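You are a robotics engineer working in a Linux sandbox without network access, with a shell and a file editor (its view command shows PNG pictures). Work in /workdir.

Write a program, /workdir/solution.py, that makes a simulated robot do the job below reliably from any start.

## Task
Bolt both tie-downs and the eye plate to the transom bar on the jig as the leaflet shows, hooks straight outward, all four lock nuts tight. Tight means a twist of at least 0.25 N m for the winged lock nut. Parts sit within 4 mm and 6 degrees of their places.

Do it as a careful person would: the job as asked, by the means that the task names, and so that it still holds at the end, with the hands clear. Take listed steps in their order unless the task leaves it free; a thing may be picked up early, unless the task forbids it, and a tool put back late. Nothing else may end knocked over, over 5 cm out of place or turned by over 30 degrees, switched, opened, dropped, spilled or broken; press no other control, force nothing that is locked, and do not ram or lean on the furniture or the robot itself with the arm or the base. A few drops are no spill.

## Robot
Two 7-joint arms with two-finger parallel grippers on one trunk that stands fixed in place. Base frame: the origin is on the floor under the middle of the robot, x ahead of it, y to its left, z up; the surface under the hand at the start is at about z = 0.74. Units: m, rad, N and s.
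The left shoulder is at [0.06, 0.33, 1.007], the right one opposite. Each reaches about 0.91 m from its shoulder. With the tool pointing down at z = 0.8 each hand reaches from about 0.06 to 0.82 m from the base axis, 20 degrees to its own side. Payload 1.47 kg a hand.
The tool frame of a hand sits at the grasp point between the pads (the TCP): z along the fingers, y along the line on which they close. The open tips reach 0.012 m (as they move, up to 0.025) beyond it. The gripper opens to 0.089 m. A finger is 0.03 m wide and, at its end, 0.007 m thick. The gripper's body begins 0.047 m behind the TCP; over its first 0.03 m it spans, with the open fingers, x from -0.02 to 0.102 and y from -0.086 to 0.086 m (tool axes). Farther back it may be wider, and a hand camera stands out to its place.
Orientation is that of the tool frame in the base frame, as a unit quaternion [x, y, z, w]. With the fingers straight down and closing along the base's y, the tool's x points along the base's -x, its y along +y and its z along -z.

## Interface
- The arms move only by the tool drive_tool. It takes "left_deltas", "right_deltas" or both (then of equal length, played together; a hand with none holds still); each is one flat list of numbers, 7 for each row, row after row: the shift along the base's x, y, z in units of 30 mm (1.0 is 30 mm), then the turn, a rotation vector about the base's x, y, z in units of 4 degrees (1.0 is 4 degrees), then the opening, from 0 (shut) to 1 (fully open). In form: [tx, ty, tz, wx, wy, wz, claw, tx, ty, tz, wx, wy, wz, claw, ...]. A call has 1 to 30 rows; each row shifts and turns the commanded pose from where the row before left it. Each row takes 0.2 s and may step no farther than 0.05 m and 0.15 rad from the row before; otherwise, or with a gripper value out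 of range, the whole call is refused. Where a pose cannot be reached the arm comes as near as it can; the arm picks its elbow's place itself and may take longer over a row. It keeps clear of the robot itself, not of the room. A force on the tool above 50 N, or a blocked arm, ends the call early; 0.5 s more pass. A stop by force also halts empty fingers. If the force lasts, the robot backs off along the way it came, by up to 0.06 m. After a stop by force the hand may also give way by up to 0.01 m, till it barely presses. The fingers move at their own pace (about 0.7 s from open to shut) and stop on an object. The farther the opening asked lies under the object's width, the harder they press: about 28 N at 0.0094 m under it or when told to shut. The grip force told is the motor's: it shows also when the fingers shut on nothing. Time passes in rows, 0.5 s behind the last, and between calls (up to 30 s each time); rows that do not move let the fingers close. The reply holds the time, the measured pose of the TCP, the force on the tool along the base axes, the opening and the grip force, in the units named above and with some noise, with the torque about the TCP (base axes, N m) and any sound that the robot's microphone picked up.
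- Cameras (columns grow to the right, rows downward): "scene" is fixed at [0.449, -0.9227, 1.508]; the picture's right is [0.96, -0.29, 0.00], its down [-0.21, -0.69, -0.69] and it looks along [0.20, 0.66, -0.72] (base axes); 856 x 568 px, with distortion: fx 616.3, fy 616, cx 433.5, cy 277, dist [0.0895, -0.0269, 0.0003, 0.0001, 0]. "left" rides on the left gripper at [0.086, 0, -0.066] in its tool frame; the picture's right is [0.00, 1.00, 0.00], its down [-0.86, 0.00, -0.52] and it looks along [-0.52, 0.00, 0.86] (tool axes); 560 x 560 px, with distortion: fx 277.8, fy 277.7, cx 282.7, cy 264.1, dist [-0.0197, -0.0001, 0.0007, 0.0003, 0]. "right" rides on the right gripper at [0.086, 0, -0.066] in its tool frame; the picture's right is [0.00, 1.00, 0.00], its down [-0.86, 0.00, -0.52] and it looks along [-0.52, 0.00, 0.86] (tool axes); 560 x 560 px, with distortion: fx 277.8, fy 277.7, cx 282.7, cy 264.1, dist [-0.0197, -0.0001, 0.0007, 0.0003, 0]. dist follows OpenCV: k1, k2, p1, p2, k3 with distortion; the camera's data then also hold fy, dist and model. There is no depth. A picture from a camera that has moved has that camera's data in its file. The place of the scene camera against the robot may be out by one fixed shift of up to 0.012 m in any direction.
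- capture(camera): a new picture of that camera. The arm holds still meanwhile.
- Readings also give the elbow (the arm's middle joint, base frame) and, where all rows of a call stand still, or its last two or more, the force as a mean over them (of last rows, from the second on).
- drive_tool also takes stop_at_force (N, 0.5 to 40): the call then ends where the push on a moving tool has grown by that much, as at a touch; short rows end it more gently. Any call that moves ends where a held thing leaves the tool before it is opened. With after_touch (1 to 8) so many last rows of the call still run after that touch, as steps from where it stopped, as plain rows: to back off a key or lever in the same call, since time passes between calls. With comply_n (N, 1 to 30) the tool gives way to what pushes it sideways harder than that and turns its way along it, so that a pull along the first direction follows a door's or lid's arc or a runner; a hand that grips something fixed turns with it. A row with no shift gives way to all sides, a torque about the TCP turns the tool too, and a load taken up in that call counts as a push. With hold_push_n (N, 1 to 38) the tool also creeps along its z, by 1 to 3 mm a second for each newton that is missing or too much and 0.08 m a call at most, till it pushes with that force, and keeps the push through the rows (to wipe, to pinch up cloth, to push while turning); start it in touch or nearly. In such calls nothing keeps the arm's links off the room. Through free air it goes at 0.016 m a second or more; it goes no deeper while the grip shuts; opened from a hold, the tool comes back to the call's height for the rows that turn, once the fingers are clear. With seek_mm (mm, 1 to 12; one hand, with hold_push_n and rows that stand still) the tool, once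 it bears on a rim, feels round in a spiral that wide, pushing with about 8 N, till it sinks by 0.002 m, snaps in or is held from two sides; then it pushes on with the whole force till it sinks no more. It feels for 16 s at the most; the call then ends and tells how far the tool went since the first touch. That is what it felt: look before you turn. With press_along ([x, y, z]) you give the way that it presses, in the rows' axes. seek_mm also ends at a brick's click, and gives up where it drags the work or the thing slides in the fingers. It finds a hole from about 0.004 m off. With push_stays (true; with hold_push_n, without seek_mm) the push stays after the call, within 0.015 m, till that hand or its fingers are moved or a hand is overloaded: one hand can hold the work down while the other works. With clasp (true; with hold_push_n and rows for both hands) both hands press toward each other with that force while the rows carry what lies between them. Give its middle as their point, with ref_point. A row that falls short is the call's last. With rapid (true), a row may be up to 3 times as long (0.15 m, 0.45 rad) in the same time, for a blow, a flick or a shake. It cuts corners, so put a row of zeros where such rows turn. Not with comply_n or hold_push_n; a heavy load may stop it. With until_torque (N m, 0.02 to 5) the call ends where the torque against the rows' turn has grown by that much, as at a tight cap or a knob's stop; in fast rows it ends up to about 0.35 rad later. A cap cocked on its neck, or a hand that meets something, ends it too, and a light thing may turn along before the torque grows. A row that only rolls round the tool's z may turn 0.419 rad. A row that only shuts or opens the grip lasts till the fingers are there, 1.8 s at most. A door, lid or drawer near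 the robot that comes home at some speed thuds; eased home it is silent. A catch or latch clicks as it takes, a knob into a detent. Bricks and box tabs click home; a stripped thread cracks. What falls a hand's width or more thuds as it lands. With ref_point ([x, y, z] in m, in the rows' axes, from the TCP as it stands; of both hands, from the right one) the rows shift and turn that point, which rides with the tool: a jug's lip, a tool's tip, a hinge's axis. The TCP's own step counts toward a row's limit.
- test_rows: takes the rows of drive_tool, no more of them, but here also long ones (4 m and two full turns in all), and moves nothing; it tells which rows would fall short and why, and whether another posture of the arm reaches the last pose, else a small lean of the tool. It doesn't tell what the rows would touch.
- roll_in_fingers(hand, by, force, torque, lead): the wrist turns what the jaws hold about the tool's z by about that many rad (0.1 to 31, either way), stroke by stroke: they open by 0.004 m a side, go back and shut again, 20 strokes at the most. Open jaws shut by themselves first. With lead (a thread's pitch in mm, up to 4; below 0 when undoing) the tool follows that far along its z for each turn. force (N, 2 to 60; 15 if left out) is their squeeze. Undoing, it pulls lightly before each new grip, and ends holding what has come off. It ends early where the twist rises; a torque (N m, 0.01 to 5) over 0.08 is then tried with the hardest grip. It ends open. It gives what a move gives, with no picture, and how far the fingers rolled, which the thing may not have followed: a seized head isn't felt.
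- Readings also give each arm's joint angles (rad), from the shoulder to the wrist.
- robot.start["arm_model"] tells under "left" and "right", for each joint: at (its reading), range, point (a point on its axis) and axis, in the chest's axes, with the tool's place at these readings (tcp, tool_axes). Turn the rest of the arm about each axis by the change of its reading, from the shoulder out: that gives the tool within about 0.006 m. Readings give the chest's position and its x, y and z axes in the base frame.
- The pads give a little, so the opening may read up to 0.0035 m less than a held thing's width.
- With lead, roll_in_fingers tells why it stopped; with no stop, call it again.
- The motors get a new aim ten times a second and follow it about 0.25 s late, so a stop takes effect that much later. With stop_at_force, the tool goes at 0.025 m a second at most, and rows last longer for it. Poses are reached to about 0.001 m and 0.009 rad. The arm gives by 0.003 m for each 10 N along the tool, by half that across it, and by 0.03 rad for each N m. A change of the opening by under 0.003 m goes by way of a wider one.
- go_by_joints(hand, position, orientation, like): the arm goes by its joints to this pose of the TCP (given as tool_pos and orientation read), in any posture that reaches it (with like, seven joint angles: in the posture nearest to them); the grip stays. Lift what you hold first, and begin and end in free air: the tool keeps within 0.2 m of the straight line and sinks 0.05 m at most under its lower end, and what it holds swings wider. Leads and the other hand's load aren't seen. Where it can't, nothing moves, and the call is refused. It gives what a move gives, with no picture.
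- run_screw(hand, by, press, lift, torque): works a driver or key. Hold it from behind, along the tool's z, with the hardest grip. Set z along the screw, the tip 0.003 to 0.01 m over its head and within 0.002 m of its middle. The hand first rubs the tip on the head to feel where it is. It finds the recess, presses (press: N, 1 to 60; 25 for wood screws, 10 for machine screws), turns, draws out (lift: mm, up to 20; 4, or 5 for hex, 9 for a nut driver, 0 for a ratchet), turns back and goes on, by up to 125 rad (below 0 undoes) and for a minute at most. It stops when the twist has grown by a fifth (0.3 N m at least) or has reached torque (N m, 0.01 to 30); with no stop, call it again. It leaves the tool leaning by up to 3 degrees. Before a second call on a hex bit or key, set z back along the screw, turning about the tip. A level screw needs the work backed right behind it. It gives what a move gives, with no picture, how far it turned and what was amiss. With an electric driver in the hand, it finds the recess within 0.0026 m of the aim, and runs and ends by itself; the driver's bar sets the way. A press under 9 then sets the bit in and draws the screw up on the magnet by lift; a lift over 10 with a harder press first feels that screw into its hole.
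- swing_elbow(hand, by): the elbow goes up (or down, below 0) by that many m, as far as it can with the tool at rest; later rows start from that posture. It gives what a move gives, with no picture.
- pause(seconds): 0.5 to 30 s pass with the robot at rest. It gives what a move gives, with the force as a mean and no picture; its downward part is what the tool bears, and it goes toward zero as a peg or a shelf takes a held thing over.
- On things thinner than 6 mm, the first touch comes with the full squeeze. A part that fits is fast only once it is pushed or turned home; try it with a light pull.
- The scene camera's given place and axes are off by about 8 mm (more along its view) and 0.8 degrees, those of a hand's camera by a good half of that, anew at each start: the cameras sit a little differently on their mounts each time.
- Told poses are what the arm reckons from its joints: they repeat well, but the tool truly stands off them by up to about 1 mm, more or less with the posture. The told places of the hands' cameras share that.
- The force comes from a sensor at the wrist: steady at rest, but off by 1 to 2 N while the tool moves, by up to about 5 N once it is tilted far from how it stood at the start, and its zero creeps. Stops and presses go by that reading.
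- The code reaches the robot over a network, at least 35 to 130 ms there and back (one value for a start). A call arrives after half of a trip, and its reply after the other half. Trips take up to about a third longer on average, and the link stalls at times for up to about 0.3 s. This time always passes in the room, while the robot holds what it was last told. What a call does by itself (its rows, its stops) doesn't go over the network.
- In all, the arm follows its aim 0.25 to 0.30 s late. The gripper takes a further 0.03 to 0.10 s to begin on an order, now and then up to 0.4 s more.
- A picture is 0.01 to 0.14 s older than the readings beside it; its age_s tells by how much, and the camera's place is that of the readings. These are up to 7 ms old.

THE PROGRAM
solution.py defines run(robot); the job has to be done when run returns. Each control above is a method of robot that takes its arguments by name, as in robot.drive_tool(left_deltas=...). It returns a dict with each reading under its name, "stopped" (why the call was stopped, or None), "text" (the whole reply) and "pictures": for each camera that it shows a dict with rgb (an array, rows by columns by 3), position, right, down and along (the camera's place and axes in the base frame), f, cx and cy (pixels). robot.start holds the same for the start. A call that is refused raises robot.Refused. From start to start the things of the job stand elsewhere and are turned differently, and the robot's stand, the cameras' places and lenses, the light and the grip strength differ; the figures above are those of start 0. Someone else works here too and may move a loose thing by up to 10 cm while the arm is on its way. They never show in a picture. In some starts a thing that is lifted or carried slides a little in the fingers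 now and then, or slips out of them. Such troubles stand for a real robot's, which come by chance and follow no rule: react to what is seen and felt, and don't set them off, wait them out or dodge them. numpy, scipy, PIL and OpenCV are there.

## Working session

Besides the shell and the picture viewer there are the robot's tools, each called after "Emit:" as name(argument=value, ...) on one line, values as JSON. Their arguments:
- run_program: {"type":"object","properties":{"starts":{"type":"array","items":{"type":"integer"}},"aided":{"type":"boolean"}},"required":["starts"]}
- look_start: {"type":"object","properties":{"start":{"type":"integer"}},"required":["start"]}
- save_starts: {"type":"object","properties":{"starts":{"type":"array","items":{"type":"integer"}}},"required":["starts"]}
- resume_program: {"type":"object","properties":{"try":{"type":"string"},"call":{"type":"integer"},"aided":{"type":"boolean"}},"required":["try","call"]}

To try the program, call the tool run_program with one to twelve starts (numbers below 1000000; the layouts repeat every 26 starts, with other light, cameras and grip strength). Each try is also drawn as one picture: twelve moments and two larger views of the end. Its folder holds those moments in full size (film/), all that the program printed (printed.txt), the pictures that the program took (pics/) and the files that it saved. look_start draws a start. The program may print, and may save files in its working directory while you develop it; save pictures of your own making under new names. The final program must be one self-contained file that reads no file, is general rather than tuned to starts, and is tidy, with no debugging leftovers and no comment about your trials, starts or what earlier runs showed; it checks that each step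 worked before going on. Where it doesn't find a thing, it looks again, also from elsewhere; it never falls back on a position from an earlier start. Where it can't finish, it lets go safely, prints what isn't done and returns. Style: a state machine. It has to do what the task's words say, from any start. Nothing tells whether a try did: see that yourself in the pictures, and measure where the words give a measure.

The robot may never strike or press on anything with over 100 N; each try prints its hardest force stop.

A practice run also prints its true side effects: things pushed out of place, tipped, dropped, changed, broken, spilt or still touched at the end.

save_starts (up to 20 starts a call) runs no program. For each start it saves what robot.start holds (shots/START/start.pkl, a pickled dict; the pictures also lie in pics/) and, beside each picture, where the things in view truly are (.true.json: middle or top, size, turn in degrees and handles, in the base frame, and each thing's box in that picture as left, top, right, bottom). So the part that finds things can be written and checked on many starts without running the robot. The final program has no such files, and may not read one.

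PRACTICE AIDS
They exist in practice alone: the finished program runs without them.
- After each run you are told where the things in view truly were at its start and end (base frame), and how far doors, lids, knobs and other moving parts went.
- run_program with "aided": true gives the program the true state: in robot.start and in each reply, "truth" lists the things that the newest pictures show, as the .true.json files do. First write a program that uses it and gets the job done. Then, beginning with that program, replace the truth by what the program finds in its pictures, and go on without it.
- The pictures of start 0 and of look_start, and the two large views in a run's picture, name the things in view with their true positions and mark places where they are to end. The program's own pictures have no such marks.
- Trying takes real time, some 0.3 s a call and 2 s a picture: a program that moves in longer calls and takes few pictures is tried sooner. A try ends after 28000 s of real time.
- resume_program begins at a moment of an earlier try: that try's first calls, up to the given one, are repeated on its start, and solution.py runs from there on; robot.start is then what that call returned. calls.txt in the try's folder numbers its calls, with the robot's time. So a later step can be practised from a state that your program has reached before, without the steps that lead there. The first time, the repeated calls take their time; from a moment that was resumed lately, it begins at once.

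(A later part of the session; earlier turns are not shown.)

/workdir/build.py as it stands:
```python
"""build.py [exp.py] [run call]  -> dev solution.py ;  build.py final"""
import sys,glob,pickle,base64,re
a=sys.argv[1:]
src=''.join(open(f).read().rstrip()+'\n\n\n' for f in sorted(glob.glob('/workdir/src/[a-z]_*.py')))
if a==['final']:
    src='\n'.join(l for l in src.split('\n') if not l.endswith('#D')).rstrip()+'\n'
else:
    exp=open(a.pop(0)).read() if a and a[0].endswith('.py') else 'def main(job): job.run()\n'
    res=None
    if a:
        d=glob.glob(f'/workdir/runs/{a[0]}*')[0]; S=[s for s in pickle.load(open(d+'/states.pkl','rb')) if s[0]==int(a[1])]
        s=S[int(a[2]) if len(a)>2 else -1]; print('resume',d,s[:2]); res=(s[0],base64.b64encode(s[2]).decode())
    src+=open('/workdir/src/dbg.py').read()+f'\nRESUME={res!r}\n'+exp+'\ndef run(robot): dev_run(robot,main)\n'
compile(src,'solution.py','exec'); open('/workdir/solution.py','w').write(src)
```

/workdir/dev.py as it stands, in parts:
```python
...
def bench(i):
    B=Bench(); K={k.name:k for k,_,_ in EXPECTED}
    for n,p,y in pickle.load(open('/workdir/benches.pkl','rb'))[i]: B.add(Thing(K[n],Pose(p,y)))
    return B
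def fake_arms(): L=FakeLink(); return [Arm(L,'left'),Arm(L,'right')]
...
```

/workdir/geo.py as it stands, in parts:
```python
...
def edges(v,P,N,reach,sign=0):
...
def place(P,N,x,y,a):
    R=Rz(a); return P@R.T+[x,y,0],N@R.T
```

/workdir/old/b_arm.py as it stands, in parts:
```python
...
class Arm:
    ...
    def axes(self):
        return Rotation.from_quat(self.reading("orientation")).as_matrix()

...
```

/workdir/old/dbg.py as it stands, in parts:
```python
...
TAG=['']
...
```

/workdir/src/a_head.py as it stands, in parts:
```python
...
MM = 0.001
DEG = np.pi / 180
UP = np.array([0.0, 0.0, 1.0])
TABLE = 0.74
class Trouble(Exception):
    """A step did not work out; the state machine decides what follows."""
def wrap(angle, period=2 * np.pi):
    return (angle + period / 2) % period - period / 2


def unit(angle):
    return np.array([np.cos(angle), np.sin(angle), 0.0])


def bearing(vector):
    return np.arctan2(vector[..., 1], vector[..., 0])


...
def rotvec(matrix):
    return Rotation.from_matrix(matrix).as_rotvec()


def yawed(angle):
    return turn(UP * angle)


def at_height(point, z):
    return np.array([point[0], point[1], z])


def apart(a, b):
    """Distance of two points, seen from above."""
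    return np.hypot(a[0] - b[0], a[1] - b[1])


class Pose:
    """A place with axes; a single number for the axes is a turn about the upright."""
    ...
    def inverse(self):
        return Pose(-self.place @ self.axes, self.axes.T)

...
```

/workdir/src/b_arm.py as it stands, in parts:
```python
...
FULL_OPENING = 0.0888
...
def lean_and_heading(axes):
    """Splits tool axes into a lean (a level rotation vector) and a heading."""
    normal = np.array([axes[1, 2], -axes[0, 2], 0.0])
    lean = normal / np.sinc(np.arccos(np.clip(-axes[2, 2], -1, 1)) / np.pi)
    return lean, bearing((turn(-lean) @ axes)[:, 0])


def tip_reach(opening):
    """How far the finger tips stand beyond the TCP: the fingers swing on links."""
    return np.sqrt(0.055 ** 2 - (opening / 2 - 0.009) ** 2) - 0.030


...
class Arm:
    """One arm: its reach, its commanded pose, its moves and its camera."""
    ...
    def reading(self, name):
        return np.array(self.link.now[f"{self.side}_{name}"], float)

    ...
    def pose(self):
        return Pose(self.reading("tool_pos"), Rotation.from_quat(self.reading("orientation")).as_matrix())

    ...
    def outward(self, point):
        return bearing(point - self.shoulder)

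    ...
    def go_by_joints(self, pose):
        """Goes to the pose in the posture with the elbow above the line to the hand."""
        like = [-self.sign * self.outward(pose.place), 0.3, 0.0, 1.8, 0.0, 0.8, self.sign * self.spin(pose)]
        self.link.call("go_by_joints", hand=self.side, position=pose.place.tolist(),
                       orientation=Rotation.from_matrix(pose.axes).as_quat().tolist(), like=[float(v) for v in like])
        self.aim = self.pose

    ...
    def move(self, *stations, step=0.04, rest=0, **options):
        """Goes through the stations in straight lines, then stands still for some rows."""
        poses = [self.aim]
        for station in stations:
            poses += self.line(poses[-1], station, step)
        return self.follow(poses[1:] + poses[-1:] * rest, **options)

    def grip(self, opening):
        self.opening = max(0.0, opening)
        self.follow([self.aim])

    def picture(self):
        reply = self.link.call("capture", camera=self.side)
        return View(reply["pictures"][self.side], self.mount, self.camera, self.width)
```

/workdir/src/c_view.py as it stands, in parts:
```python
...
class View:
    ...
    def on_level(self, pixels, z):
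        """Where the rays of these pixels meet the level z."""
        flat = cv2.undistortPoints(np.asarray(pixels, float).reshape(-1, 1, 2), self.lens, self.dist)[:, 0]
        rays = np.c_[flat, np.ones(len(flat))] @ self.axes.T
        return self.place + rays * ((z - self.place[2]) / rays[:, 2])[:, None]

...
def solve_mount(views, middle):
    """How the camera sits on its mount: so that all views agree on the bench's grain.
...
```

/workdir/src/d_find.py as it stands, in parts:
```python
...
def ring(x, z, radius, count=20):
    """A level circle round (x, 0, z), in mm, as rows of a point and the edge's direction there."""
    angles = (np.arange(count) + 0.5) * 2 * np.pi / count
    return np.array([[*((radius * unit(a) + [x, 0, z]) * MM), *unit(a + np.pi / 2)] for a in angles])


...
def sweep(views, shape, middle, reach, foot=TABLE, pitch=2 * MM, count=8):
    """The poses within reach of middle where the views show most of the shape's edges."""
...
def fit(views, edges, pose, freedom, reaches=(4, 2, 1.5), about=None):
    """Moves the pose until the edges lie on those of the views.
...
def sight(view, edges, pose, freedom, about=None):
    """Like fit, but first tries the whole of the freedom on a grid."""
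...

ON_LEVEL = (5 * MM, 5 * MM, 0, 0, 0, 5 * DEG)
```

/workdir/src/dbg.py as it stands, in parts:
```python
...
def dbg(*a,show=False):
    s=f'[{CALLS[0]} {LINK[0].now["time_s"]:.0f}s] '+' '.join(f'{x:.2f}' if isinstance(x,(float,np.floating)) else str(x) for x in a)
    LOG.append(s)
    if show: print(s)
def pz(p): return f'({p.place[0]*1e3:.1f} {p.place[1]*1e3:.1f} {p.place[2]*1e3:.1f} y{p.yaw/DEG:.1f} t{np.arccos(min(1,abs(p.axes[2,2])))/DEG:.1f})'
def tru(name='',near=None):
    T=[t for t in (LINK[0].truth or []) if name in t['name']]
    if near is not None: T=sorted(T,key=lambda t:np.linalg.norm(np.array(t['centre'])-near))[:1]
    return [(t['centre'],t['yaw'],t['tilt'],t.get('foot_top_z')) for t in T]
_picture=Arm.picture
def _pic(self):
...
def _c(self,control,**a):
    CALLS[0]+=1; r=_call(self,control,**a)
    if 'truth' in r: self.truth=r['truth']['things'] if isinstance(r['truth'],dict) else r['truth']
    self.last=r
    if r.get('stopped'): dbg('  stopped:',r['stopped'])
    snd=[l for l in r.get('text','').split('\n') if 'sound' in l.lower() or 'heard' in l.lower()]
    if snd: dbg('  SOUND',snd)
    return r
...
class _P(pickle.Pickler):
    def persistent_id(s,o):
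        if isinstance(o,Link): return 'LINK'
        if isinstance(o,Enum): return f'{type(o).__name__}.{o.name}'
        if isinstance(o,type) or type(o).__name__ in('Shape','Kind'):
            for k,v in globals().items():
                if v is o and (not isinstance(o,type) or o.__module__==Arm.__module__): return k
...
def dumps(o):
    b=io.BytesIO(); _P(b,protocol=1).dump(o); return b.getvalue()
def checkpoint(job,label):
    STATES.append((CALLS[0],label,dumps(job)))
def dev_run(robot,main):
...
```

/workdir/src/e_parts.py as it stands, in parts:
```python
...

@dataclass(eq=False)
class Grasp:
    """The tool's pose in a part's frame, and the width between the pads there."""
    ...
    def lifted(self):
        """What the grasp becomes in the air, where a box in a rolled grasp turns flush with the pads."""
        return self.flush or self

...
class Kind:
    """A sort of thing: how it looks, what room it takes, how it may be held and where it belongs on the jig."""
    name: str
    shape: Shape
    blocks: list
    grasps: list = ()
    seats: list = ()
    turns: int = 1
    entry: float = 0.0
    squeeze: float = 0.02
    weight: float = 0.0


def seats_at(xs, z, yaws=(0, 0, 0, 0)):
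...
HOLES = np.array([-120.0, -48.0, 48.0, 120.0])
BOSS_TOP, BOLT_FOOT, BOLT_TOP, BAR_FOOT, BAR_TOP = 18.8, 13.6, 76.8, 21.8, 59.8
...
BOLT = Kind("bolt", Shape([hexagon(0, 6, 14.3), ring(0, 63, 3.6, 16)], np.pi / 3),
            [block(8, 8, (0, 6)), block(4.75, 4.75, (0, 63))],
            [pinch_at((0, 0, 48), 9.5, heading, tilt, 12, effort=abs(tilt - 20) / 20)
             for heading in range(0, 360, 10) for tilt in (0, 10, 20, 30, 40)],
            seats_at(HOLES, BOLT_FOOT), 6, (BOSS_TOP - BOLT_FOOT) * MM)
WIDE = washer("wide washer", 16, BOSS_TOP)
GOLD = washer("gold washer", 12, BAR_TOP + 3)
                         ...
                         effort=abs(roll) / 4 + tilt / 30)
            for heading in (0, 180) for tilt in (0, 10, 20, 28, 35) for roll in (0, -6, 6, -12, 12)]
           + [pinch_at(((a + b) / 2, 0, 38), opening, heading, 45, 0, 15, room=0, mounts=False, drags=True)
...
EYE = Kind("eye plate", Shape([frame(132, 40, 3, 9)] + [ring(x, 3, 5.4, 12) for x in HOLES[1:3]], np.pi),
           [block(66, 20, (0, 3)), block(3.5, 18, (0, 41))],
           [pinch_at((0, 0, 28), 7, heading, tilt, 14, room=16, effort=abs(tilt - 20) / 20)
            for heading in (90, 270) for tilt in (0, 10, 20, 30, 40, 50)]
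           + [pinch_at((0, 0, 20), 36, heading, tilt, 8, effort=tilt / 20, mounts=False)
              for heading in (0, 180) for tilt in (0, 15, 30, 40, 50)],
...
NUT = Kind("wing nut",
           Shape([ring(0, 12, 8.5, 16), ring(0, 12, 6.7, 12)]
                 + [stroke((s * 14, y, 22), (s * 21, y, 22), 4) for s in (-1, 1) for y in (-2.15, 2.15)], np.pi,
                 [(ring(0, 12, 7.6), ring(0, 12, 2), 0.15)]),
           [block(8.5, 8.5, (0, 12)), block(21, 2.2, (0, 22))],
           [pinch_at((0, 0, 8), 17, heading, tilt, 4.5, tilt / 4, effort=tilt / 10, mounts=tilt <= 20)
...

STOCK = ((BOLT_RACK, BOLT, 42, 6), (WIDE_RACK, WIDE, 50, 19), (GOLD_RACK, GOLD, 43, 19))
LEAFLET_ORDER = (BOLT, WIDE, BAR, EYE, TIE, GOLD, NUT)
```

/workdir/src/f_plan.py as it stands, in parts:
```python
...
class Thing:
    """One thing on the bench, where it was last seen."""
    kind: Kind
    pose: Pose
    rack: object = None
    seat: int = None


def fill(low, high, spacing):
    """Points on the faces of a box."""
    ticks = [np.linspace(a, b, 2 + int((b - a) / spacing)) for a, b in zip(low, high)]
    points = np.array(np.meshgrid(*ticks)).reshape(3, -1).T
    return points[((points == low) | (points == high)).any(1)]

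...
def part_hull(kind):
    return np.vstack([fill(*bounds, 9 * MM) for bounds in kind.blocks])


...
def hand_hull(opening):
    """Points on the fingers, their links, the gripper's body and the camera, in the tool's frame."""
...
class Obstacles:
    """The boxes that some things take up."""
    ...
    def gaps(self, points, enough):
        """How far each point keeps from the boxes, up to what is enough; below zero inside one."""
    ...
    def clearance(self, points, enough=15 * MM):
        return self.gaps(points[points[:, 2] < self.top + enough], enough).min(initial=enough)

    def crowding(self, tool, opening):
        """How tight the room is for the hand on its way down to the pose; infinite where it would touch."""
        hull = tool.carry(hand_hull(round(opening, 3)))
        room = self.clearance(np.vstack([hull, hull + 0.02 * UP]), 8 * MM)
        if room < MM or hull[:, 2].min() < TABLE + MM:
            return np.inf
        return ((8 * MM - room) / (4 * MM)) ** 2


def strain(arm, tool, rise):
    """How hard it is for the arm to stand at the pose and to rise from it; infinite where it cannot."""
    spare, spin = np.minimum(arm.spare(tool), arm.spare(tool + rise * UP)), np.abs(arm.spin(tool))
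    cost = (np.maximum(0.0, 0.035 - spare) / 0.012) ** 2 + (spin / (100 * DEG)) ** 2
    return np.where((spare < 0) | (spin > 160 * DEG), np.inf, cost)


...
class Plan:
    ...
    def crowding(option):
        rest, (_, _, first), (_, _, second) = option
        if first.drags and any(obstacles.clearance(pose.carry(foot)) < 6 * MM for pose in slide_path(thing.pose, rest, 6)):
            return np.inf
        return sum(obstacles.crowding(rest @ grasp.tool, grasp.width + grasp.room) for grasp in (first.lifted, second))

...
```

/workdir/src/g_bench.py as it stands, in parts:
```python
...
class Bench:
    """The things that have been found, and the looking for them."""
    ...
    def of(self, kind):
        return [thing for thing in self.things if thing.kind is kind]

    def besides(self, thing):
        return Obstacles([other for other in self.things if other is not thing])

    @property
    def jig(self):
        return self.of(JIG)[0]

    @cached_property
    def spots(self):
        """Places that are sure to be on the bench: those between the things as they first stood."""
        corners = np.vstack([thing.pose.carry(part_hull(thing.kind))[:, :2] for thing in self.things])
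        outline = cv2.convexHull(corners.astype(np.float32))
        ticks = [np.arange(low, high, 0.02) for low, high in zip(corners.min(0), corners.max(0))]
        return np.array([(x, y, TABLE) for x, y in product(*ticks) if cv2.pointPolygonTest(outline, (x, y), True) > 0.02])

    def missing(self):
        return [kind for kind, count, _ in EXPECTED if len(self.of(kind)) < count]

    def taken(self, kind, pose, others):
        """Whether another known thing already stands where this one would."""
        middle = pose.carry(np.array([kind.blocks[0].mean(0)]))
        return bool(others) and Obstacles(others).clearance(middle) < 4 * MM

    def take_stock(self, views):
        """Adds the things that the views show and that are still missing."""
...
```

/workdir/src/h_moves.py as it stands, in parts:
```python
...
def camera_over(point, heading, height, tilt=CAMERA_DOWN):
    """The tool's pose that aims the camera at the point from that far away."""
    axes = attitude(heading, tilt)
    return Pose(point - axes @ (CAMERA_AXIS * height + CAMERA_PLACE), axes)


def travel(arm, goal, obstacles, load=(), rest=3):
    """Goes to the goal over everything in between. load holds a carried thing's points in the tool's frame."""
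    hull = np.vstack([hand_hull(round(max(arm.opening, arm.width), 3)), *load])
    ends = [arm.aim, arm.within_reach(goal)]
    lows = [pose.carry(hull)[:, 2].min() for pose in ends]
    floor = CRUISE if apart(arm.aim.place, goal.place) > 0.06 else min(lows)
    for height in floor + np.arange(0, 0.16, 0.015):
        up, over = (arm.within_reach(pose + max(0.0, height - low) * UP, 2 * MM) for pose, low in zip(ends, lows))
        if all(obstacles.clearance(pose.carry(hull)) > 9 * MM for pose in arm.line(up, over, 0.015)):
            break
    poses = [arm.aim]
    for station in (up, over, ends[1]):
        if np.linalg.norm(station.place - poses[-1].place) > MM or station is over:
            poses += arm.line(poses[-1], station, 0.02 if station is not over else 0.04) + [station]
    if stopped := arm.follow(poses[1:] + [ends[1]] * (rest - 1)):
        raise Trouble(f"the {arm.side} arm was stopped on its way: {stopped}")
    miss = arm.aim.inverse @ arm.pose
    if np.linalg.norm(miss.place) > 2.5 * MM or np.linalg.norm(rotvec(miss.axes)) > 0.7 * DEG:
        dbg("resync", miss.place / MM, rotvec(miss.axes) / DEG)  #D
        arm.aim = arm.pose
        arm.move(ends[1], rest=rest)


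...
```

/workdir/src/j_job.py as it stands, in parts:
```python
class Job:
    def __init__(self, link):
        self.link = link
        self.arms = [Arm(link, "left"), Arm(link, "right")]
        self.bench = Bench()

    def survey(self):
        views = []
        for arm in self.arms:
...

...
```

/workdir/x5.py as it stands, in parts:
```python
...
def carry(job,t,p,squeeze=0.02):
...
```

View /workdir/view/a.png

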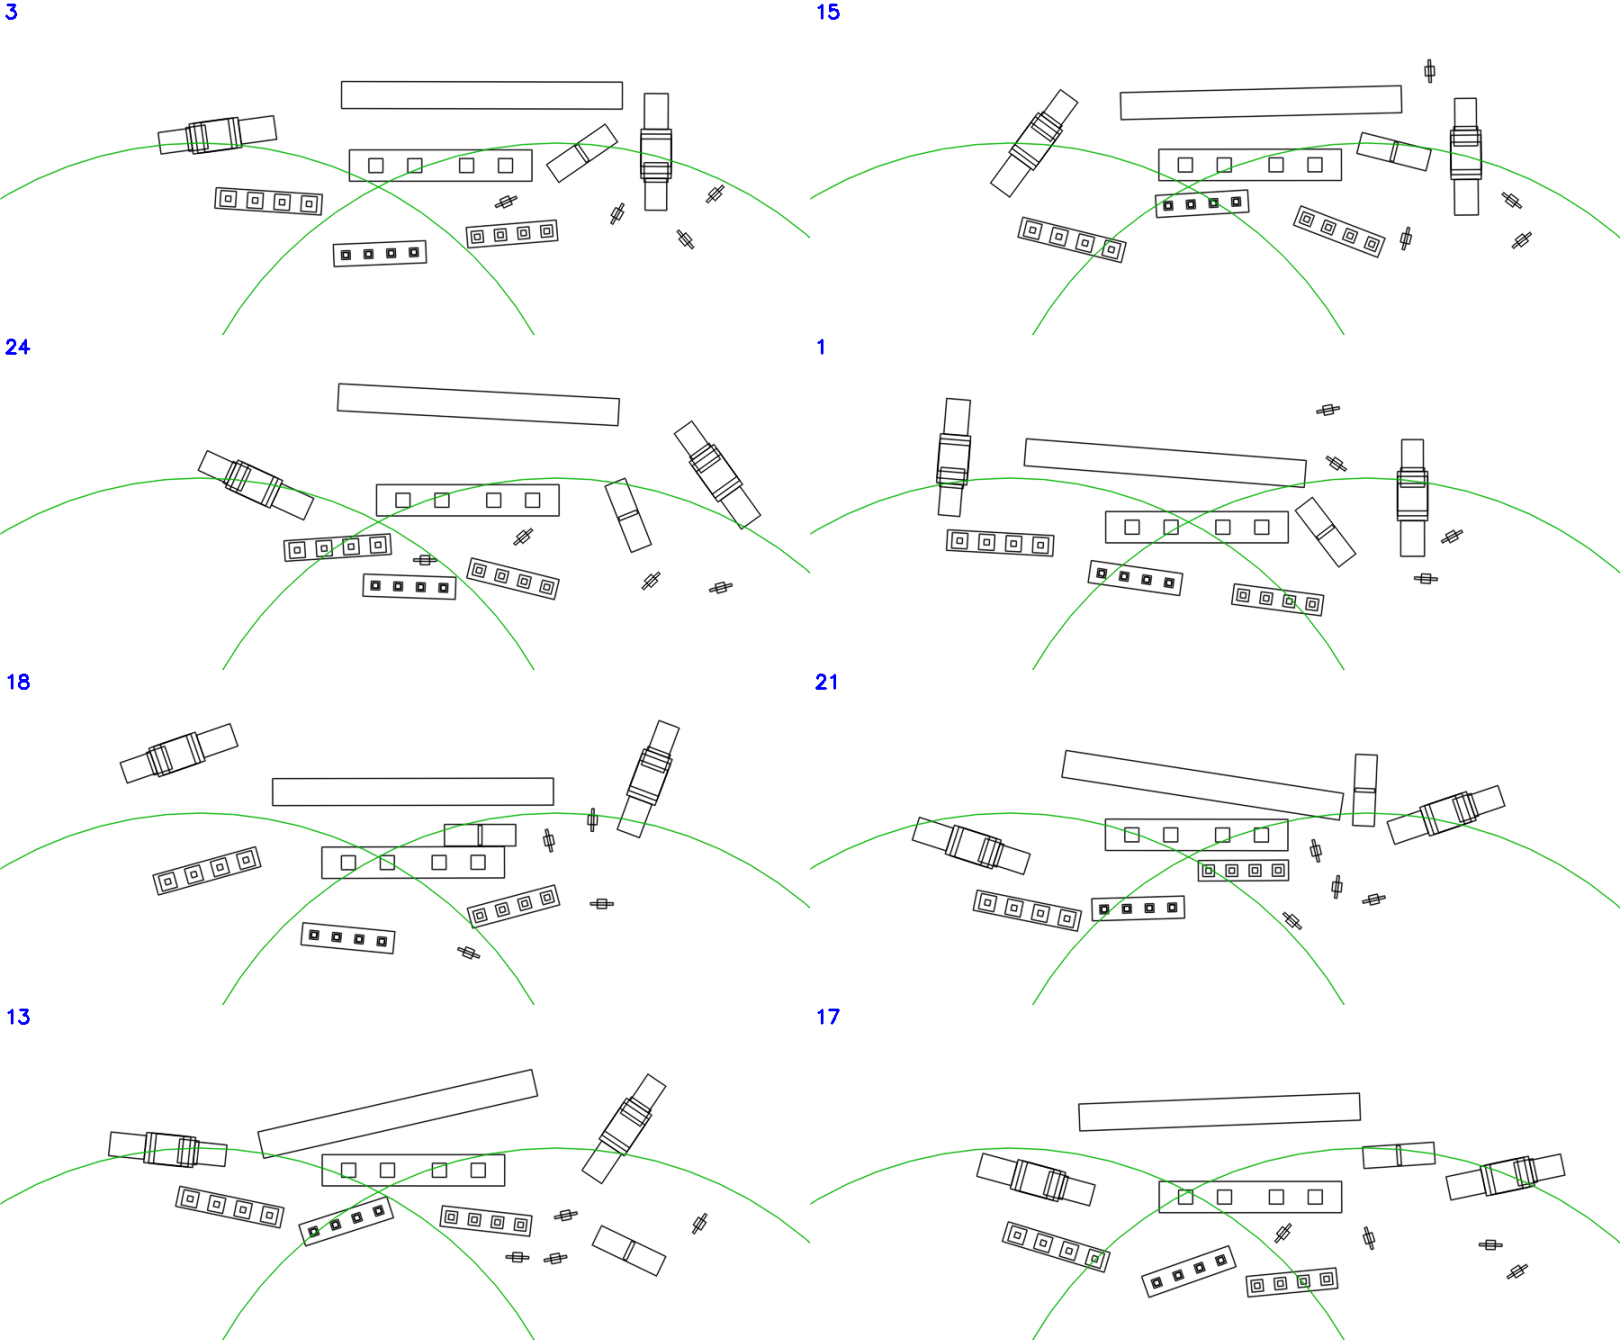

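```bash
cd /workdir && python3 - <<'E'
s=open('src/f_plan.py').read()
a=s.index('@dataclass\nclass Plan')
open('src/f_room.py','w').write(s[:a].rstrip()+'\n')
import os; os.remove('src/f_plan.py'); os.rename('src/h_moves.py','src/i_moves.py')
open('src/h_plan.py','w').write('''# ---------------------------------------------------------------- planning one carry


@dataclass
class Plan:
    """Which arm takes the thing how, and where it is to stand afterwards: on a seat, or else on the bench."""
    cost: float = np.inf
    thing: Thing = None
    arm: Arm = None
    grasp: Grasp = None
    goal: Pose = None
    seat: int = None


def cheapest(options, extra, patience=600):
    """The least of cost + extra(item) over (cost, item) pairs, with its item; extra is asked sparingly."""
    best = (np.inf, None)
    for cost, item in sorted(options, key=lambda option: option[0])[:patience]:
        if cost >= best[0] - 0.1:
            break
        best = min(best, (cost + extra(item), item), key=lambda option: option[0])
    return best


def slide_path(start, end, count):
    """Poses on the way between two that stand on the bench."""
    angle = wrap(end.yaw - start.yaw)
    return [Pose(start.place + share * (end.place - start.place), start.yaw + share * angle)
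            for share in np.arange(1, count + 1) / count]


class Planner:
    """Finds the next carry."""

    def __init__(self, arms, bench):
        self.arms, self.bench = arms, bench

    def seatings(self, thing, arm, grasp):
        """The ways to bring a part in this grasp onto its seat, as (cost, goal)."""
        kind, seat = thing.kind, self.bench.seat_pose(thing.kind, self.bench.seat_for(thing))
        facing = arm.outward(seat.place) - lean_and_heading(grasp.tool.axes)[1] - seat.yaw
        angles = sorted(2 * np.pi * np.arange(kind.turns) / kind.turns, key=lambda angle: abs(wrap(angle - facing)))
        goals = [seat @ Pose((0, 0, 0), angle) for angle in angles[:5]]
        return [(grasp.effort + strain(arm, goal @ grasp.lifted.tool, kind.entry + 6 * MM), goal) for goal in goals]

    def straight(self, thing, others):
        """The easiest way to carry the thing straight to its seat."""
        obstacles, options = Obstacles(others), []
        for arm, grasp in product(self.arms, thing.kind.grasps):
            if grasp.mounts and (cost := strain(arm, thing.pose @ grasp.tool, 0.025)) < np.inf:
                options += [(cost + more, (arm, grasp, goal)) for more, goal in self.seatings(thing, arm, grasp)]
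        taking = cache(lambda grasp: obstacles.taking(thing.pose, grasp))
        cost, option = cheapest(options, lambda option: taking(option[1]) + obstacles.leaving(option[2], option[1]))
        return Plan(cost, thing, *option, self.bench.seat_for(thing)) if option else Plan()

    def by_stages(self, thing, others, reserved=()):
        """The easiest way to bring the thing to a spot, off what is reserved, from which it can be mounted."""
        now, later = Obstacles(others), Obstacles(others + list(reserved))
        firsts, seconds = [], []
        for arm, grasp in product(self.arms, thing.kind.grasps):
            if (cost := grasp.effort + strain(arm, thing.pose @ grasp.tool, 0.025)) < np.inf:
                firsts.append((cost + now.taking(thing.pose, grasp), arm, grasp))
            if grasp.mounts:
                cost, _ = cheapest(self.seatings(thing, arm, grasp), lambda goal: now.leaving(goal, grasp))
                seconds.append((cost, arm, grasp))
        firsts, seconds = ([leg for leg in sorted(legs, key=lambda leg: leg[0])[:60] if leg[0] < np.inf]
                           for legs in (firsts, seconds))
        if not (firsts and seconds):
            return Plan()
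        hull = part_hull(thing.kind)
        middle, foot = at_height(hull.mean(0), 0), hull[hull[:, 2] == 0]
        foot = foot[::1 + len(foot) // 80]
        options = []
        for yaw in self.bench.jig.pose.yaw + np.r_[np.arange(-180, 180, 15), -5, 5, -175, 175] * DEG:
            rests, angle = Pose(self.bench.spots - yawed(yaw) @ middle, yaw), abs(wrap(yaw - thing.pose.yaw))
            downs = np.array([cost + strain(arm, rests @ grasp.lifted.tool, 0.025)
                              + (np.inf if grasp.drags and angle > 30 * DEG else 0) for cost, arm, grasp in firsts])
            ups = np.array([cost + strain(arm, rests @ grasp.tool, 0.025) for cost, arm, grasp in seconds])
            costs = downs.min(0) + ups.min(0) + 0.3 * angle + 4 * np.hypot(*(rests.place - thing.pose.place).T[:2])
            able = np.flatnonzero(costs < np.inf)
            points = rests.place[able, None] + foot @ rests.axes.T
            rooms = later.gaps(points.reshape(-1, 3), 0.03).reshape(len(able), len(foot)).min(1)
            options += [(costs[k] + 100 * (0.03 - room), (Pose(rests.place[k], rests.axes), downs[:, k], ups[:, k]))
                        for k, room in zip(able, rooms) if room > 8 * MM]

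        def first_leg(rest, downs):
            open_way = all(now.clearance(pose.carry(foot)) > 5 * MM for pose in slide_path(thing.pose, rest, 6))
            return cheapest(zip(downs - downs.min(), firsts),
                            lambda leg: now.leaving(rest, leg[2]) if open_way or not leg[2].drags else np.inf)

        def surcharge(option):
            rest, downs, ups = option
            cost = first_leg(rest, downs)[0]
            return cost if cost == np.inf else cost + cheapest(zip(ups - ups.min(), seconds),
                                                               lambda leg: later.taking(rest, leg[2]))[0]

        cost, option = cheapest(options, surcharge)
        return Plan(cost, thing, *first_leg(*option[:2])[1][1:], option[0]) if option else Plan()

    def easiest(self, thing, others):
        """Straight to the seat, unless a change of grip on the way is clearly easier."""
        plan = self.straight(thing, others)
        if plan.cost > 6:
            staged = self.by_stages(thing, others)
            if staged.cost + 2 + 3 * thing.shifts < plan.cost:
                return staged
        return plan

    def next_carry(self, thing):
        """The next carry toward mounting the thing: its own, or that of a part which has to make way first."""
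        others = self.bench.besides(thing)
        plan = self.easiest(thing, others)
        seated = Thing(thing.kind, self.bench.seat_pose(thing.kind, self.bench.seat_for(thing)))
        for other in [other for other in others if other.loose and other.shifts < 3]:
            rest, hull = [one for one in others if one is not other], other.pose.carry(part_hull(other.kind))
            eased = plan
            if plan.cost > 8 and Obstacles([thing]).clearance(hull, 0.1) < 0.1:
                eased = self.easiest(thing, rest)
            gap = Obstacles([seated]).clearance(hull, 0.1)
            shut_in = thing.kind in (BAR, TIE) and (
                gap < 6 * MM or gap < 0.1 and self.easiest(other, rest + [seated]).cost > 12)
            if shut_in or eased.cost < plan.cost - 4:
                way = slide_path(thing.pose, eased.goal, 4) if eased.goal and eased.seat is None else []
                aside = self.by_stages(other, rest + [thing], [Thing(thing.kind, pose) for pose in way]
                                       + self.bench.overhang(other))
                if aside.thing:
                    return aside
        return plan
''')
s=open('src/f_room.py').read()
s=s.replace('''    rack: object = None
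    seat: int = None
''','''    rack: object = None
    seat: int = None
    shifts: int = 0

    @property
    def loose(self):
        """Whether it is a part that lies on the bench by itself."""
        return bool(self.kind.grasps) and self.rack is None and self.seat is None
''')
s=s.replace('''        return ((8 * MM - room) / (4 * MM)) ** 2
''','''        return ((8 * MM - room) / (4 * MM)) ** 2

    def taking(self, pose, grasp):
        return self.crowding(pose @ grasp.tool, grasp.width + grasp.room)

    def leaving(self, pose, grasp):
        return self.crowding(pose @ grasp.lifted.tool + grasp.drop * UP, min(FULL_OPENING, grasp.lifted.width + 6 * MM))
''')
open('src/f_room.py','w').write(s)
s=open('src/g_bench.py').read()
s=s.replace('''        return Obstacles([other for other in self.things if other is not thing])
''','''        return [other for other in self.things if other is not thing]
''')
s=s.replace('''    @cached_property
    def spots''','''    def seat_pose(self, kind, seat):
        return self.jig.pose @ kind.seats[seat]

    def waiting(self, kind):
        """The parts of a kind that are still to be mounted, in the order of the seats."""
        return sorted((thing for thing in self.of(kind) if thing.seat is None),
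                      key=lambda thing: self.jig.pose.inverse.carry(thing.pose.place)[0])

    def seat_for(self, thing):
        free = [seat for seat in range(len(thing.kind.seats)) if all(one.seat != seat for one in self.of(thing.kind))]
        return free[self.waiting(thing.kind).index(thing)]

    def overhang(self, thing):
        """The room that the large parts other than this one will take once they are mounted."""
        return [Thing(kind, self.seat_pose(kind, self.seat_for(other)))
                for kind in (BAR, TIE) for other in self.waiting(kind) if other is not thing]

    @cached_property
    def spots''')
s=s.replace("np.arange(low, high, 0.02)","np.arange(low, high, pitch)").replace("for low, high in zip(corners.min(0), corners.max(0))]","for low, high, pitch in zip(corners.min(0), corners.max(0), (0.008, 0.02))]")
open('src/g_bench.py','w').write(s)
s=open('src/e_parts.py').read()
s=s.replace("for roll in (0, -6, 6, -12, 12)]","for roll in (0, -6, 6, -11, 11, -15, 15)]")
open('src/e_parts.py','w').write(s)
E
cat > t2.py <<'E'
from dev import *
import multiprocessing as mp
KS=[globals()[k] for k in sys.argv[1:] if not k.isdigit()]; I=[int(k) for k in sys.argv[1:] if k.isdigit()] or range(26)
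def d(p): return f'{p.arm.side[0]}{"D" if p.grasp.drags else ""}{np.arccos(-p.grasp.lifted.tool.axes[2,2])/DEG:.0f}'+(f'/{np.arcsin(abs(p.grasp.tool.axes[2,1]))/DEG:.0f}' if p.grasp.flush else '')+f':{p.cost:.0f}'
def job(i):
    B=bench(i); P=Planner(fake_arms(),B); s=f'{i:2d}'; t0=time.time(); B.spots
    for K in LEAFLET_ORDER:
        if K in KS: s+=' | '+K.name[:3]
        while B.waiting(K):
            t=B.waiting(K)[0]
            if K in KS:
                p=P.next_carry(t)
                if p.thing is None: s+=' --'
                else:
                    s+=' '+('' if p.thing is t else '['+p.thing.kind.name[:3]+']')+d(p)
                    if p.seat is None: p.thing.pose=p.goal; p.thing.shifts+=1; s+='>'; continue
            t.seat=B.seat_for(t); t.pose=B.seat_pose(K,t.seat)
    return s.replace('> ','>')+f' {time.time()-t0:.0f}s'
with mp.Pool(2) as p: print('\n'.join(p.map(job,I,1)))
E
export OMP_NUM_THREADS=1; time python3 t2.py BAR EYE TIE
```

```text
 0 | bar [win]r0:5>rD45:4>r28:2 | eye r30:1 | tie r30:4>r0:2 l0:2 7s
 1 | bar [eye]r0:1>lD45:3>l35:3 | eye r20:0 | tie r0:3>r0:2 l20:1 7s
 2 | bar rD45:3>l28:2 | eye r40:1 | tie r20:4>r0:2 l0:2 6s
 3 | bar [eye]r20:2>[win]r0:9>rD45:6>r35/6:4 | eye r20:0 | tie r10:1 l10/8:5>l30:2 11s
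 4 | bar [win]l45:6>[win]r0:1>l20/15:6 | eye r20:0 | tie r40:5>r0:1 l10:1 4s
 5 | bar rD45:4>r20/6:3 | eye r30:3 | tie r20:4>r0:2 l10:3>l10:2 4s
 6 | bar [win]r0:1>lD45:4>l28/6:4 | eye r20:0 | tie r10:3>r0:2 l0:2 8s
 7 | bar [win]r0:3>[win]r0:2>r28/15:6 | eye r20:1 | tie r20:3>r0:2 l0:1 2s
 8 | bar [tie]l0:3>[win]r0:2>rD45:4>l35:3 | eye r30:5 | tie [win]r0:1>r20:4>r0:2 l0:1 15s
 9 | bar rD45:5>l35:2 | eye r20:0 | tie r20:4>r0:2 l40:3 4s
10 | bar r10/11:4 | eye r40:1 | tie r10:2 l30:4>l0:2 1s
11 | bar [win]r0:1>[win]l0:3>rD45:4>l28:2 | eye r15:2>r20:0 | tie r20:4>r0:2 l0:1 11s
12 | bar [win]r0:3>lD45:4>l28/6:3 | eye r20:1 | tie r20:3>r0:2 l40:5>l0:2 6s
13 | bar rD45:9>r35/15:7 | eye r20:0 | tie r20:4>r0:2 l30:4 5s
14 | bar [tie]l10:2>[win]r0:3>rD45:4>r28:2 | eye r20:1 | tie r0:3>r0:2 l0:1 8s
15 | bar [eye]r20:1>rD45:7>r28/15:6 | eye r20:0 | tie r10:3>r0:2 l10:4>l30:3 12s
16 | bar l35/11:5 | eye r15:1>r20:0 | tie r0:2 l0:2 3s
17 | bar rD45:6>r35/11:6 | eye r20:0 | tie r10:3>r0:2 l0:1 4s
18 | bar [win]r0:2>lD45:3>l28:2 | eye r0:1 | tie r30:6>r0:1 -- 5s
19 | bar rD45:4>r28:2 | eye r20:1 | tie r20:4>r0:2 l40:3 7s
20 | bar l35/6:3 | eye r20:0 | tie r40:3 l30:2 0s
21 | bar [win]r0:4>lD45:11>l35/15:10 | eye r30:2>r20:0 | tie r20:4>r0:2 l10:1 19s
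22 | bar [win]r0:1>r20/11:5 | eye r40:1 | tie r10:3>r0:2 l0:2 2s
23 | bar [win]r0:2>rD45:4>r28:2 | eye r50:9>r20:0 | tie r40:6>r0:2 l30:6 5s
24 | bar [eye]r0:1>rD45:5>r28:2 | eye r20:0 | tie r40/8:6>r0:2 l0/8:5>l40:2 8s
25 | bar [tie]l0:2>[eye]r0:2>rD45:4>r28:2 | eye r20:0 | tie r0:3 l0:1 6s
real	1m28.666s
user	2m41.728s
sys	0m6.699s
```

```bash
cd /workdir && python3 - <<'E'
s=open('src/i_moves.py').read()
s+='''

def lower(arm, goal, stages=3, **options):
    """Comes down to the goal in stages, each of which makes up for the sideways miss of the one before.

    Returns why the arm stopped early, or None.
    """
    start, bias = arm.aim, np.zeros(3)
    gap = start.place[2] - goal.place[2]
    for left in np.minimum(np.arange(stages)[::-1] * 3 * MM, gap * np.arange(stages)[::-1] / stages):
        if stopped := arm.move(goal + left * UP + bias, step=0.004, rest=1, **options):
            return stopped
        bias = np.clip(bias + goal.place + left * UP - arm.pose.place, -2.5 * MM, 2.5 * MM)
    return None
'''
open('src/i_moves.py','w').write(s)
s=open('src/d_find.py').read()
s=s.replace("ON_LEVEL = (5 * MM, 5 * MM, 0, 0, 0, 5 * DEG)","""def on_level(shift, angle=0.0):
    \"\"\"The freedom of a thing that stands on something level.\"\"\"
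    return shift, shift, 0, 0, 0, angle


ON_LEVEL = on_level(5 * MM, 5 * DEG)""")
open('src/d_find.py','w').write(s)
open('src/j_job.py','w').write('''# ---------------------------------------------------------------- the job


class State(Enum):
    SURVEY = auto()
    CHOOSE = auto()
    APPROACH = auto()
    LOCATE = auto()
    DRAG = auto()
    PICK = auto()
    SET_DOWN = auto()
    ALIGN = auto()
    INSERT = auto()
    CHECK = auto()
    RECOVER = auto()
    FINISH = auto()
    DONE = auto()


NUDGES = [np.zeros(3)] + [radius * MM * unit(k * 137.5 * DEG) for k, radius in enumerate(np.linspace(0, 2.4, 7))]


class Job:
    """The state machine: each state is a method that returns the next state."""

    def __init__(self, link):
        self.link = link
        self.arms = [Arm(link, "left"), Arm(link, "right")]
        self.bench = Bench()
        self.planner = Planner(self.arms, self.bench)
        self.state = State.SURVEY
        self.plan = Plan()
        self.held = None
        self.misses = 0
        self.setbacks = 0

    def run(self):
        while self.state is not State.DONE:
            checkpoint(self, self.state.name)  #D
            try:
                self.state = getattr(self, self.state.name.lower())()
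            except Trouble as trouble:
                print(f"{self.state.name.lower()}: {trouble}")
                dbg("TROUBLE", trouble)  #D
                self.setbacks += 1
                self.state = State.RECOVER

    @property
    def arm(self):
        return self.plan.arm

    @property
    def thing(self):
        return self.plan.thing

    @property
    def kind(self):
        return self.plan.thing.kind

    # ------------------------------------------------------------ finding

    def survey(self):
        views = []
        for arm in self.arms:
            arm.go_by_joints(arm.home)
        for arm, stops in zip(self.arms, ((0.42, 0.17), (-0.55, -0.31, -0.07))):
            high = [self.look(arm, camera_over(np.array([0.61, y, TABLE]), 0.0, 0.41)) for y in stops]
            middle = np.array([0.66, 0.27 * arm.sign, TABLE])
            low = [self.look(arm, camera_over(middle, heading * DEG, 0.25, tilt * DEG))
                   for heading, tilt in ((0, 35), (80, 0), (0, 0), (-80, 0))]
            arm.mount, agreeing = solve_mount(high + low, middle)
            dbg("mount", arm.mount[:3] / MM, arm.mount[3:] / DEG, agreeing)  #D
            arm.move(arm.home)
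            views += high
        self.bench.take_stock(views)
        dbg("missing", [kind.name for kind in self.bench.missing()], len(self.bench.spots))  #D
        return State.CHOOSE

    @staticmethod
    def look(arm, pose):
        arm.move(pose, rest=3)
        return arm.picture()

    def go(self, arm, goal):
        """Takes the arm and what it holds to the goal, with the other arm out of the way."""
        for other in self.arms:
            if other is not arm and apart(other.aim.place, other.home.place) > 0.01:
                travel(other, other.home, Obstacles(self.bench.things))
        if self.held:
            travel(arm, goal, Obstacles(self.bench.besides(self.thing)), self.held.carry(part_hull(self.kind)))
        else:
            travel(arm, goal, Obstacles(self.bench.things))

    def choose(self):
        waiting = [thing for kind in LEAFLET_ORDER for thing in self.bench.waiting(kind)]
        if not waiting or waiting[0].kind is STOP[0]:
            return State.FINISH
        self.plan = self.planner.next_carry(waiting[0])
        if self.plan.thing is None:
            return State.FINISH
        dbg("-----", self.kind.name, self.plan.seat, self.arm.side, pz(self.plan.grasp.tool), self.plan.cost, pz(self.plan.goal))  #D
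        return State.APPROACH

    def hover_pose(self):
        """The tool's pose above the grasp, with the finger tips clear of the thing."""
        tool = self.thing.pose @ self.plan.grasp.tool
        top = self.thing.pose.carry(part_hull(self.kind))[:, 2].max()
        return tool + max(0.035, top + 0.014 - tool.carry(hand_hull(round(self.arm.opening, 3)))[:, 2].min()) * UP

    def approach(self):
        """Goes over the thing and makes sure that it is still there."""
        arm, thing, shape = self.arm, self.thing, self.kind.shape
        arm.opening = min(FULL_OPENING, self.plan.grasp.width + self.plan.grasp.room)
        hover = self.hover_pose()
        ahead = unit(lean_and_heading(hover.axes)[1])
        behind = max(0.0, (hover.place - thing.pose.carry(shape.edges[:, :3].mean(0))) @ ahead)
        self.go(arm, hover - behind * ahead * (behind > 0.03))
        pose, support = sight(arm.picture(), shape.edges, thing.pose, on_level(6 * MM, 0 if thing.rack else 4 * DEG))
        dbg("hover", pz(thing.pose), pz(pose), support, err(self.kind, pose))  #D
        if support < 0.45:
            return State.LOCATE
        thing.pose = pose
        return State.DRAG if self.plan.grasp.drags else State.PICK

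    def locate(self):
        """Looks for a thing that is not where it was."""
        arm, thing = self.arm, self.thing
        middle = thing.pose.carry(part_hull(self.kind).mean(0))
        heading = arm.outward(middle)
        self.go(arm, camera_over(middle - 0.04 * unit(heading), heading, 0.28))
        view = arm.picture()
        for pose, score in sweep([view], self.kind.shape, thing.pose.place, 0.14):
            pose, support = fit([view], self.kind.shape.edges, pose, ON_LEVEL)
            dbg("locate", pz(pose), score, support, err(self.kind, pose), show=True)  #D
            if support > 0.6 and not self.bench.taken(self.kind, pose, self.bench.besides(thing)):
                thing.pose = pose
                return State.CHOOSE
        return State.FINISH

    # ------------------------------------------------------------ taking and leaving

    def drag(self):
        """Hooks the finger tips into two of the bar's holes and slides it along the bench."""
        arm, thing, grasp = self.arm, self.thing, self.plan.grasp
        tool = thing.pose @ grasp.tool
        if lower(arm, tool + 3 * MM * UP, stop_at_force=5):
            raise Trouble("the fingers met something above the bar")
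        arm.move(arm.aim - 0.011 * UP, step=MM, stop_at_force=5)
        sunk = arm.pose.place - tool.place
        dbg("hooked", sunk / MM, arm.force)  #D
        if sunk[2] > -2.5 * MM:
            raise Trouble("the finger tips did not find the bar's holes")
        path = [pose @ grasp.tool + sunk - MM * UP for pose in slide_path(thing.pose, self.plan.goal, 4)]
        stopped = arm.move(*path, step=0.004, stop_at_force=15)
        thing.pose = Pose(at_height((arm.pose @ grasp.tool.inverse).place, TABLE), (arm.pose @ grasp.tool.inverse).yaw)
        thing.shifts += 1
        dbg("dragged", stopped, pz(thing.pose), arm.force)  #D
        arm.move(arm.aim + 0.03 * UP, step=0.01)
        return State.CHOOSE

    def pick(self):
        arm, thing, grasp = self.arm, self.thing, self.plan.grasp
        hover = self.hover_pose()
        if apart(arm.aim.place, hover.place) > 0.01:
            self.go(arm, hover)
        if lower(arm, thing.pose @ grasp.tool, stop_at_force=5):
            raise Trouble(f"the fingers met something on their way down to the {self.kind.name}")
        dbg("down", (arm.pose.place - (thing.pose @ grasp.tool).place) / MM)  #D
        arm.grip(grasp.width - self.kind.squeeze)
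        dbg("grip", arm.width / MM, grasp.width / MM, arm.force, arm.reading("grip_force"))  #D
        if not grasp.lifted.width - 3.5 * MM < arm.width < grasp.width + 3 * MM:
            raise Trouble(f"the fingers did not close on the {self.kind.name}")
        pose, support = sight(arm.picture(), self.kind.shape.edges, thing.pose, on_level(3 * MM, 0 if thing.rack else 3 * DEG))
        dbg("gripped", pz(pose), support, err(self.kind, pose))  #D
        if support > 0.45:
            thing.pose = pose
        self.held = grasp.flush.tool.inverse if grasp.flush else arm.pose.inverse @ thing.pose
        self.misses = 0
        arm.move(arm.aim + 0.025 * UP, step=0.005, rest=2)
        self.check_hold(arm.picture())
        return State.SET_DOWN if self.plan.seat is None else State.ALIGN

    def check_hold(self, view):
        """Makes sure that the part is still in the fingers, and notes how far it has slid."""
        arm, grasp = self.arm, self.plan.grasp
        if arm.width < grasp.lifted.width - 3.5 * MM:
            self.held = None
            raise Trouble(f"the {self.kind.name} has slipped out")
        pose = view.tool @ self.held
        pads = view.tool.carry((0, 0, tip_reach(arm.width) - 0.01))
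        about = Pose(pads, yawed(bearing(view.tool.axes[:, 1]) + np.pi / 2))
        along, pitch = self.kind.play
        found, support = sight(view, self.kind.shape.edges, pose - 8 * MM * UP, (along, 1.2 * MM, 12 * MM, 0, pitch, 0),
                               about - 8 * MM * UP)
        dbg("hold", (found.place - pose.place) @ about.axes / MM, rotvec(found.axes @ pose.axes.T) @ about.axes / DEG, support, arm.width / MM, err(self.kind, found))  #D
        if support > 0.45:
            self.held = view.tool.inverse @ found

    def release(self):
        """Lets go and rises until the fingers are clear of the part."""
        arm = self.arm
        self.thing.pose, self.held = arm.pose @ self.held, None
        arm.grip(min(FULL_OPENING, arm.width + 7 * MM))
        top = max(self.thing.pose.carry(part_hull(self.kind))[:, 2].max(),
                  TABLE + BOLT_TOP * MM if self.plan.seat is not None else 0)
        rise = max(0.035, top + 0.014 - arm.pose.carry(hand_hull(round(arm.opening, 3)))[:, 2].min())
        arm.move(arm.aim + rise * UP, step=0.012, rest=2)

    def set_down(self):
        arm, goal = self.arm, self.plan.goal
        self.go(arm, goal @ self.held.inverse + 0.03 * UP)
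        self.check_hold(arm.picture())
        arm.move(goal @ self.held.inverse + 0.02 * UP)
        arm.move(arm.aim - 0.025 * UP, step=0.002, stop_at_force=3 + self.kind.weight)
        dbg("set down", pz(arm.pose @ self.held), arm.force)  #D
        self.release()
        self.thing.pose = Pose(at_height(self.thing.pose.place, TABLE), self.thing.pose.yaw)
        self.thing.shifts += 1
        return State.CHOOSE

    # ------------------------------------------------------------ mounting

    def align(self):
        """Sights the seat beside the held part, so that the arm's own errors drop out."""
        arm, plan, kind, jig = self.arm, self.plan, self.kind, self.bench.jig
        above = plan.goal @ self.held.inverse + (kind.entry + 0.02) * UP
        if kind in (BAR, TIE):
            sideways = at_height(above.axes[:, 1], 0)
            back = sideways * np.sign(sideways @ (arm.shoulder - above.place)) * (0.06 if kind is BAR else 0.042)
        else:
            back = -0.035 * unit(lean_and_heading(above.axes)[1])
        self.go(arm, above + back)
        view = arm.picture()
        self.check_hold(view)
        seen, support = sight(view, seat_marks(kind, plan.seat), jig.pose, on_level(5 * MM))
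        dbg("seat", (seen.place - jig.pose.place) / MM, support)  #D
        if support > 0.6:
            plan.goal.place = seen.carry(kind.seats[plan.seat].place)
        arm.move(plan.goal @ self.held.inverse + (kind.entry + 0.02) * UP, step=0.015, rest=2)
        self.check_hold(arm.picture())
        return State.INSERT

    def insert(self):
        arm, plan, kind = self.arm, self.plan, self.kind
        seated = plan.goal @ self.held.inverse + NUDGES[self.misses]
        drop = max(0.0, plan.goal.place[2] + 2 * MM - seated.carry(hand_hull(round(arm.width, 3)))[:, 2].min())
        stopped = lower(arm, seated + (kind.entry + 2 * MM) * UP, stop_at_force=3)
        dbg("above", (arm.pose.place - seated.place) / MM, stopped, err(kind, arm.pose @ self.held, arm))  #D
        for _ in range(4):
            height = arm.pose.place[2] - seated.place[2]
            arm.move(arm.aim - (height - drop + 1.5 * MM) * UP, step=1.5 * MM, stop_at_force=3 + kind.weight / 2)
            height = arm.pose.place[2] - seated.place[2]
            dbg("touch", (arm.pose.place - seated.place) / MM, drop / MM, arm.force)  #D
            if height < drop + 1.5 * MM or height > kind.entry - 2.5 * MM:
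                break
        if height > kind.entry + 1.5 * MM if kind is BOLT else height > max(kind.entry - 5 * MM, drop + 1.5 * MM):
            self.misses += 1
            dbg("MISS", kind.name, height / MM, show=True)  #D
            arm.move(arm.aim + 0.015 * UP, step=0.005)
            if self.misses == len(NUDGES):
                raise Trouble(f"the {kind.name} does not go on")
            return State.ALIGN
        self.release()
        return State.CHECK

    def check(self):
        """Looks whether the part sits on its seat."""
        plan, kind = self.plan, self.kind
        pose, support = sight(self.arm.picture(), kind.shape.edges, plan.goal, on_level(4 * MM, 0 if self.thing.rack else 3 * DEG))
        dbg("check", kind.name, (pose.place - plan.goal.place) / MM, wrap(pose.yaw - plan.goal.yaw) / DEG, support, err(kind, plan.goal))  #D
        self.thing.pose, self.thing.seat = plan.goal, plan.seat
        return State.CHOOSE

    def recover(self):
        return State.DONE

    def finish(self):
        return State.DONE
''')
s=open('src/e_parts.py').read()
s=s.replace("    weight: float = 0.0\n","    weight: float = 0.0\n    play: tuple = (3 * MM, 8 * DEG)\n")
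s=s.replace("(BOSS_TOP - BOLT_FOOT) * MM)","(BOSS_TOP - BOLT_FOOT) * MM, play=(0, 0))")
s=s.replace('''STOCK = (''','''
def seat_marks(kind, seat):
    """The edges, in the jig's frame, by which a part's seat is sighted."""
    if kind is BOLT:
        return ring(HOLES[seat], BOSS_TOP, 13.3, 32)
    xs = {BAR: HOLES, EYE: HOLES[1:3]}.get(kind, [kind.seats[seat].place[0] / MM])
    return np.vstack([ring(x, BOLT_TOP, 3.4, 16) for x in xs])


STOCK = (''')
open('src/e_parts.py','w').write(s)
s=open('src/i_moves.py').read()
s=s.replace('''def travel(arm, goal, obstacles, load=(), rest=3):''','''def travel(arm, goal, obstacles, load=np.zeros((0, 3)), rest=3):''')
s=s.replace('''    hull = np.vstack([hand_hull(round(max(arm.opening, arm.width), 3)), *load])
''','''    hull = np.vstack([hand_hull(round(max(arm.opening, arm.width), 3)), load, load - 0.012 * arm.aim.axes[2]])
''')
open('src/i_moves.py','w').write(s)
s=open('src/dbg.py').read()
s=s.replace("_picture=Arm.picture",'''STOP=[None]
NAMES={BOLT:('bolt',31.5),WIDE:('wide',1),GOLD:('small gold',1),BAR:('bar',19),EYE:('eye',20.5),TIE:('tie-down',31),NUT:('nut',11)}
def err(K,pose,arm=None):
    if not LINK[0].truth: return ''
    if arm: arm.picture()
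    c=pose.carry(np.array([90 if K is TIE else 0,0,NAMES[K][1]])*MM); t=tru(NAMES[K][0],c)
    return f'TRUE{np.round((np.array(t[0][0])-c)/MM,1)} y{wrap(t[0][1]*DEG-pose.yaw,np.pi)/DEG:.1f} t{t[0][2]}' if t else 'TRUE?'
_picture=Arm.picture''')
s=s.replace("    STATES.append((CALLS[0],label,dumps(job)))","    TAG[0]=(job.plan.thing.kind.name+' ' if job.plan.thing else '')+label.lower(); STATES.append((CALLS[0],TAG[0],dumps(job)))")
s=s.replace("if r.get('stopped'): dbg('  stopped:',r['stopped'])","if r.get('stopped') and 'as much as was asked' not in r['stopped']: dbg('  stopped:',r['stopped'])")
s=s.replace("if isinstance(o,type) or type(o).__name__ in('Shape','Kind'):","if type(o).__name__=='Grasp':\n            for k,K in zip(('BOLT','WIDE','BAR','EYE','TIE','GOLD','NUT'),LEAFLET_ORDER):\n                if o in K.grasps: return f'{k}.grasps[{K.grasps.index(o)}]'\n        if isinstance(o,type) or type(o).__name__ in('Shape','Kind'):")
open('src/dbg.py','w').write(s)
E
cat > x6.py <<'E'
def main(job):
    STOP[0]=NUT; job.run()
E
python3 build.py x6.py
```

```text
(no output)
```

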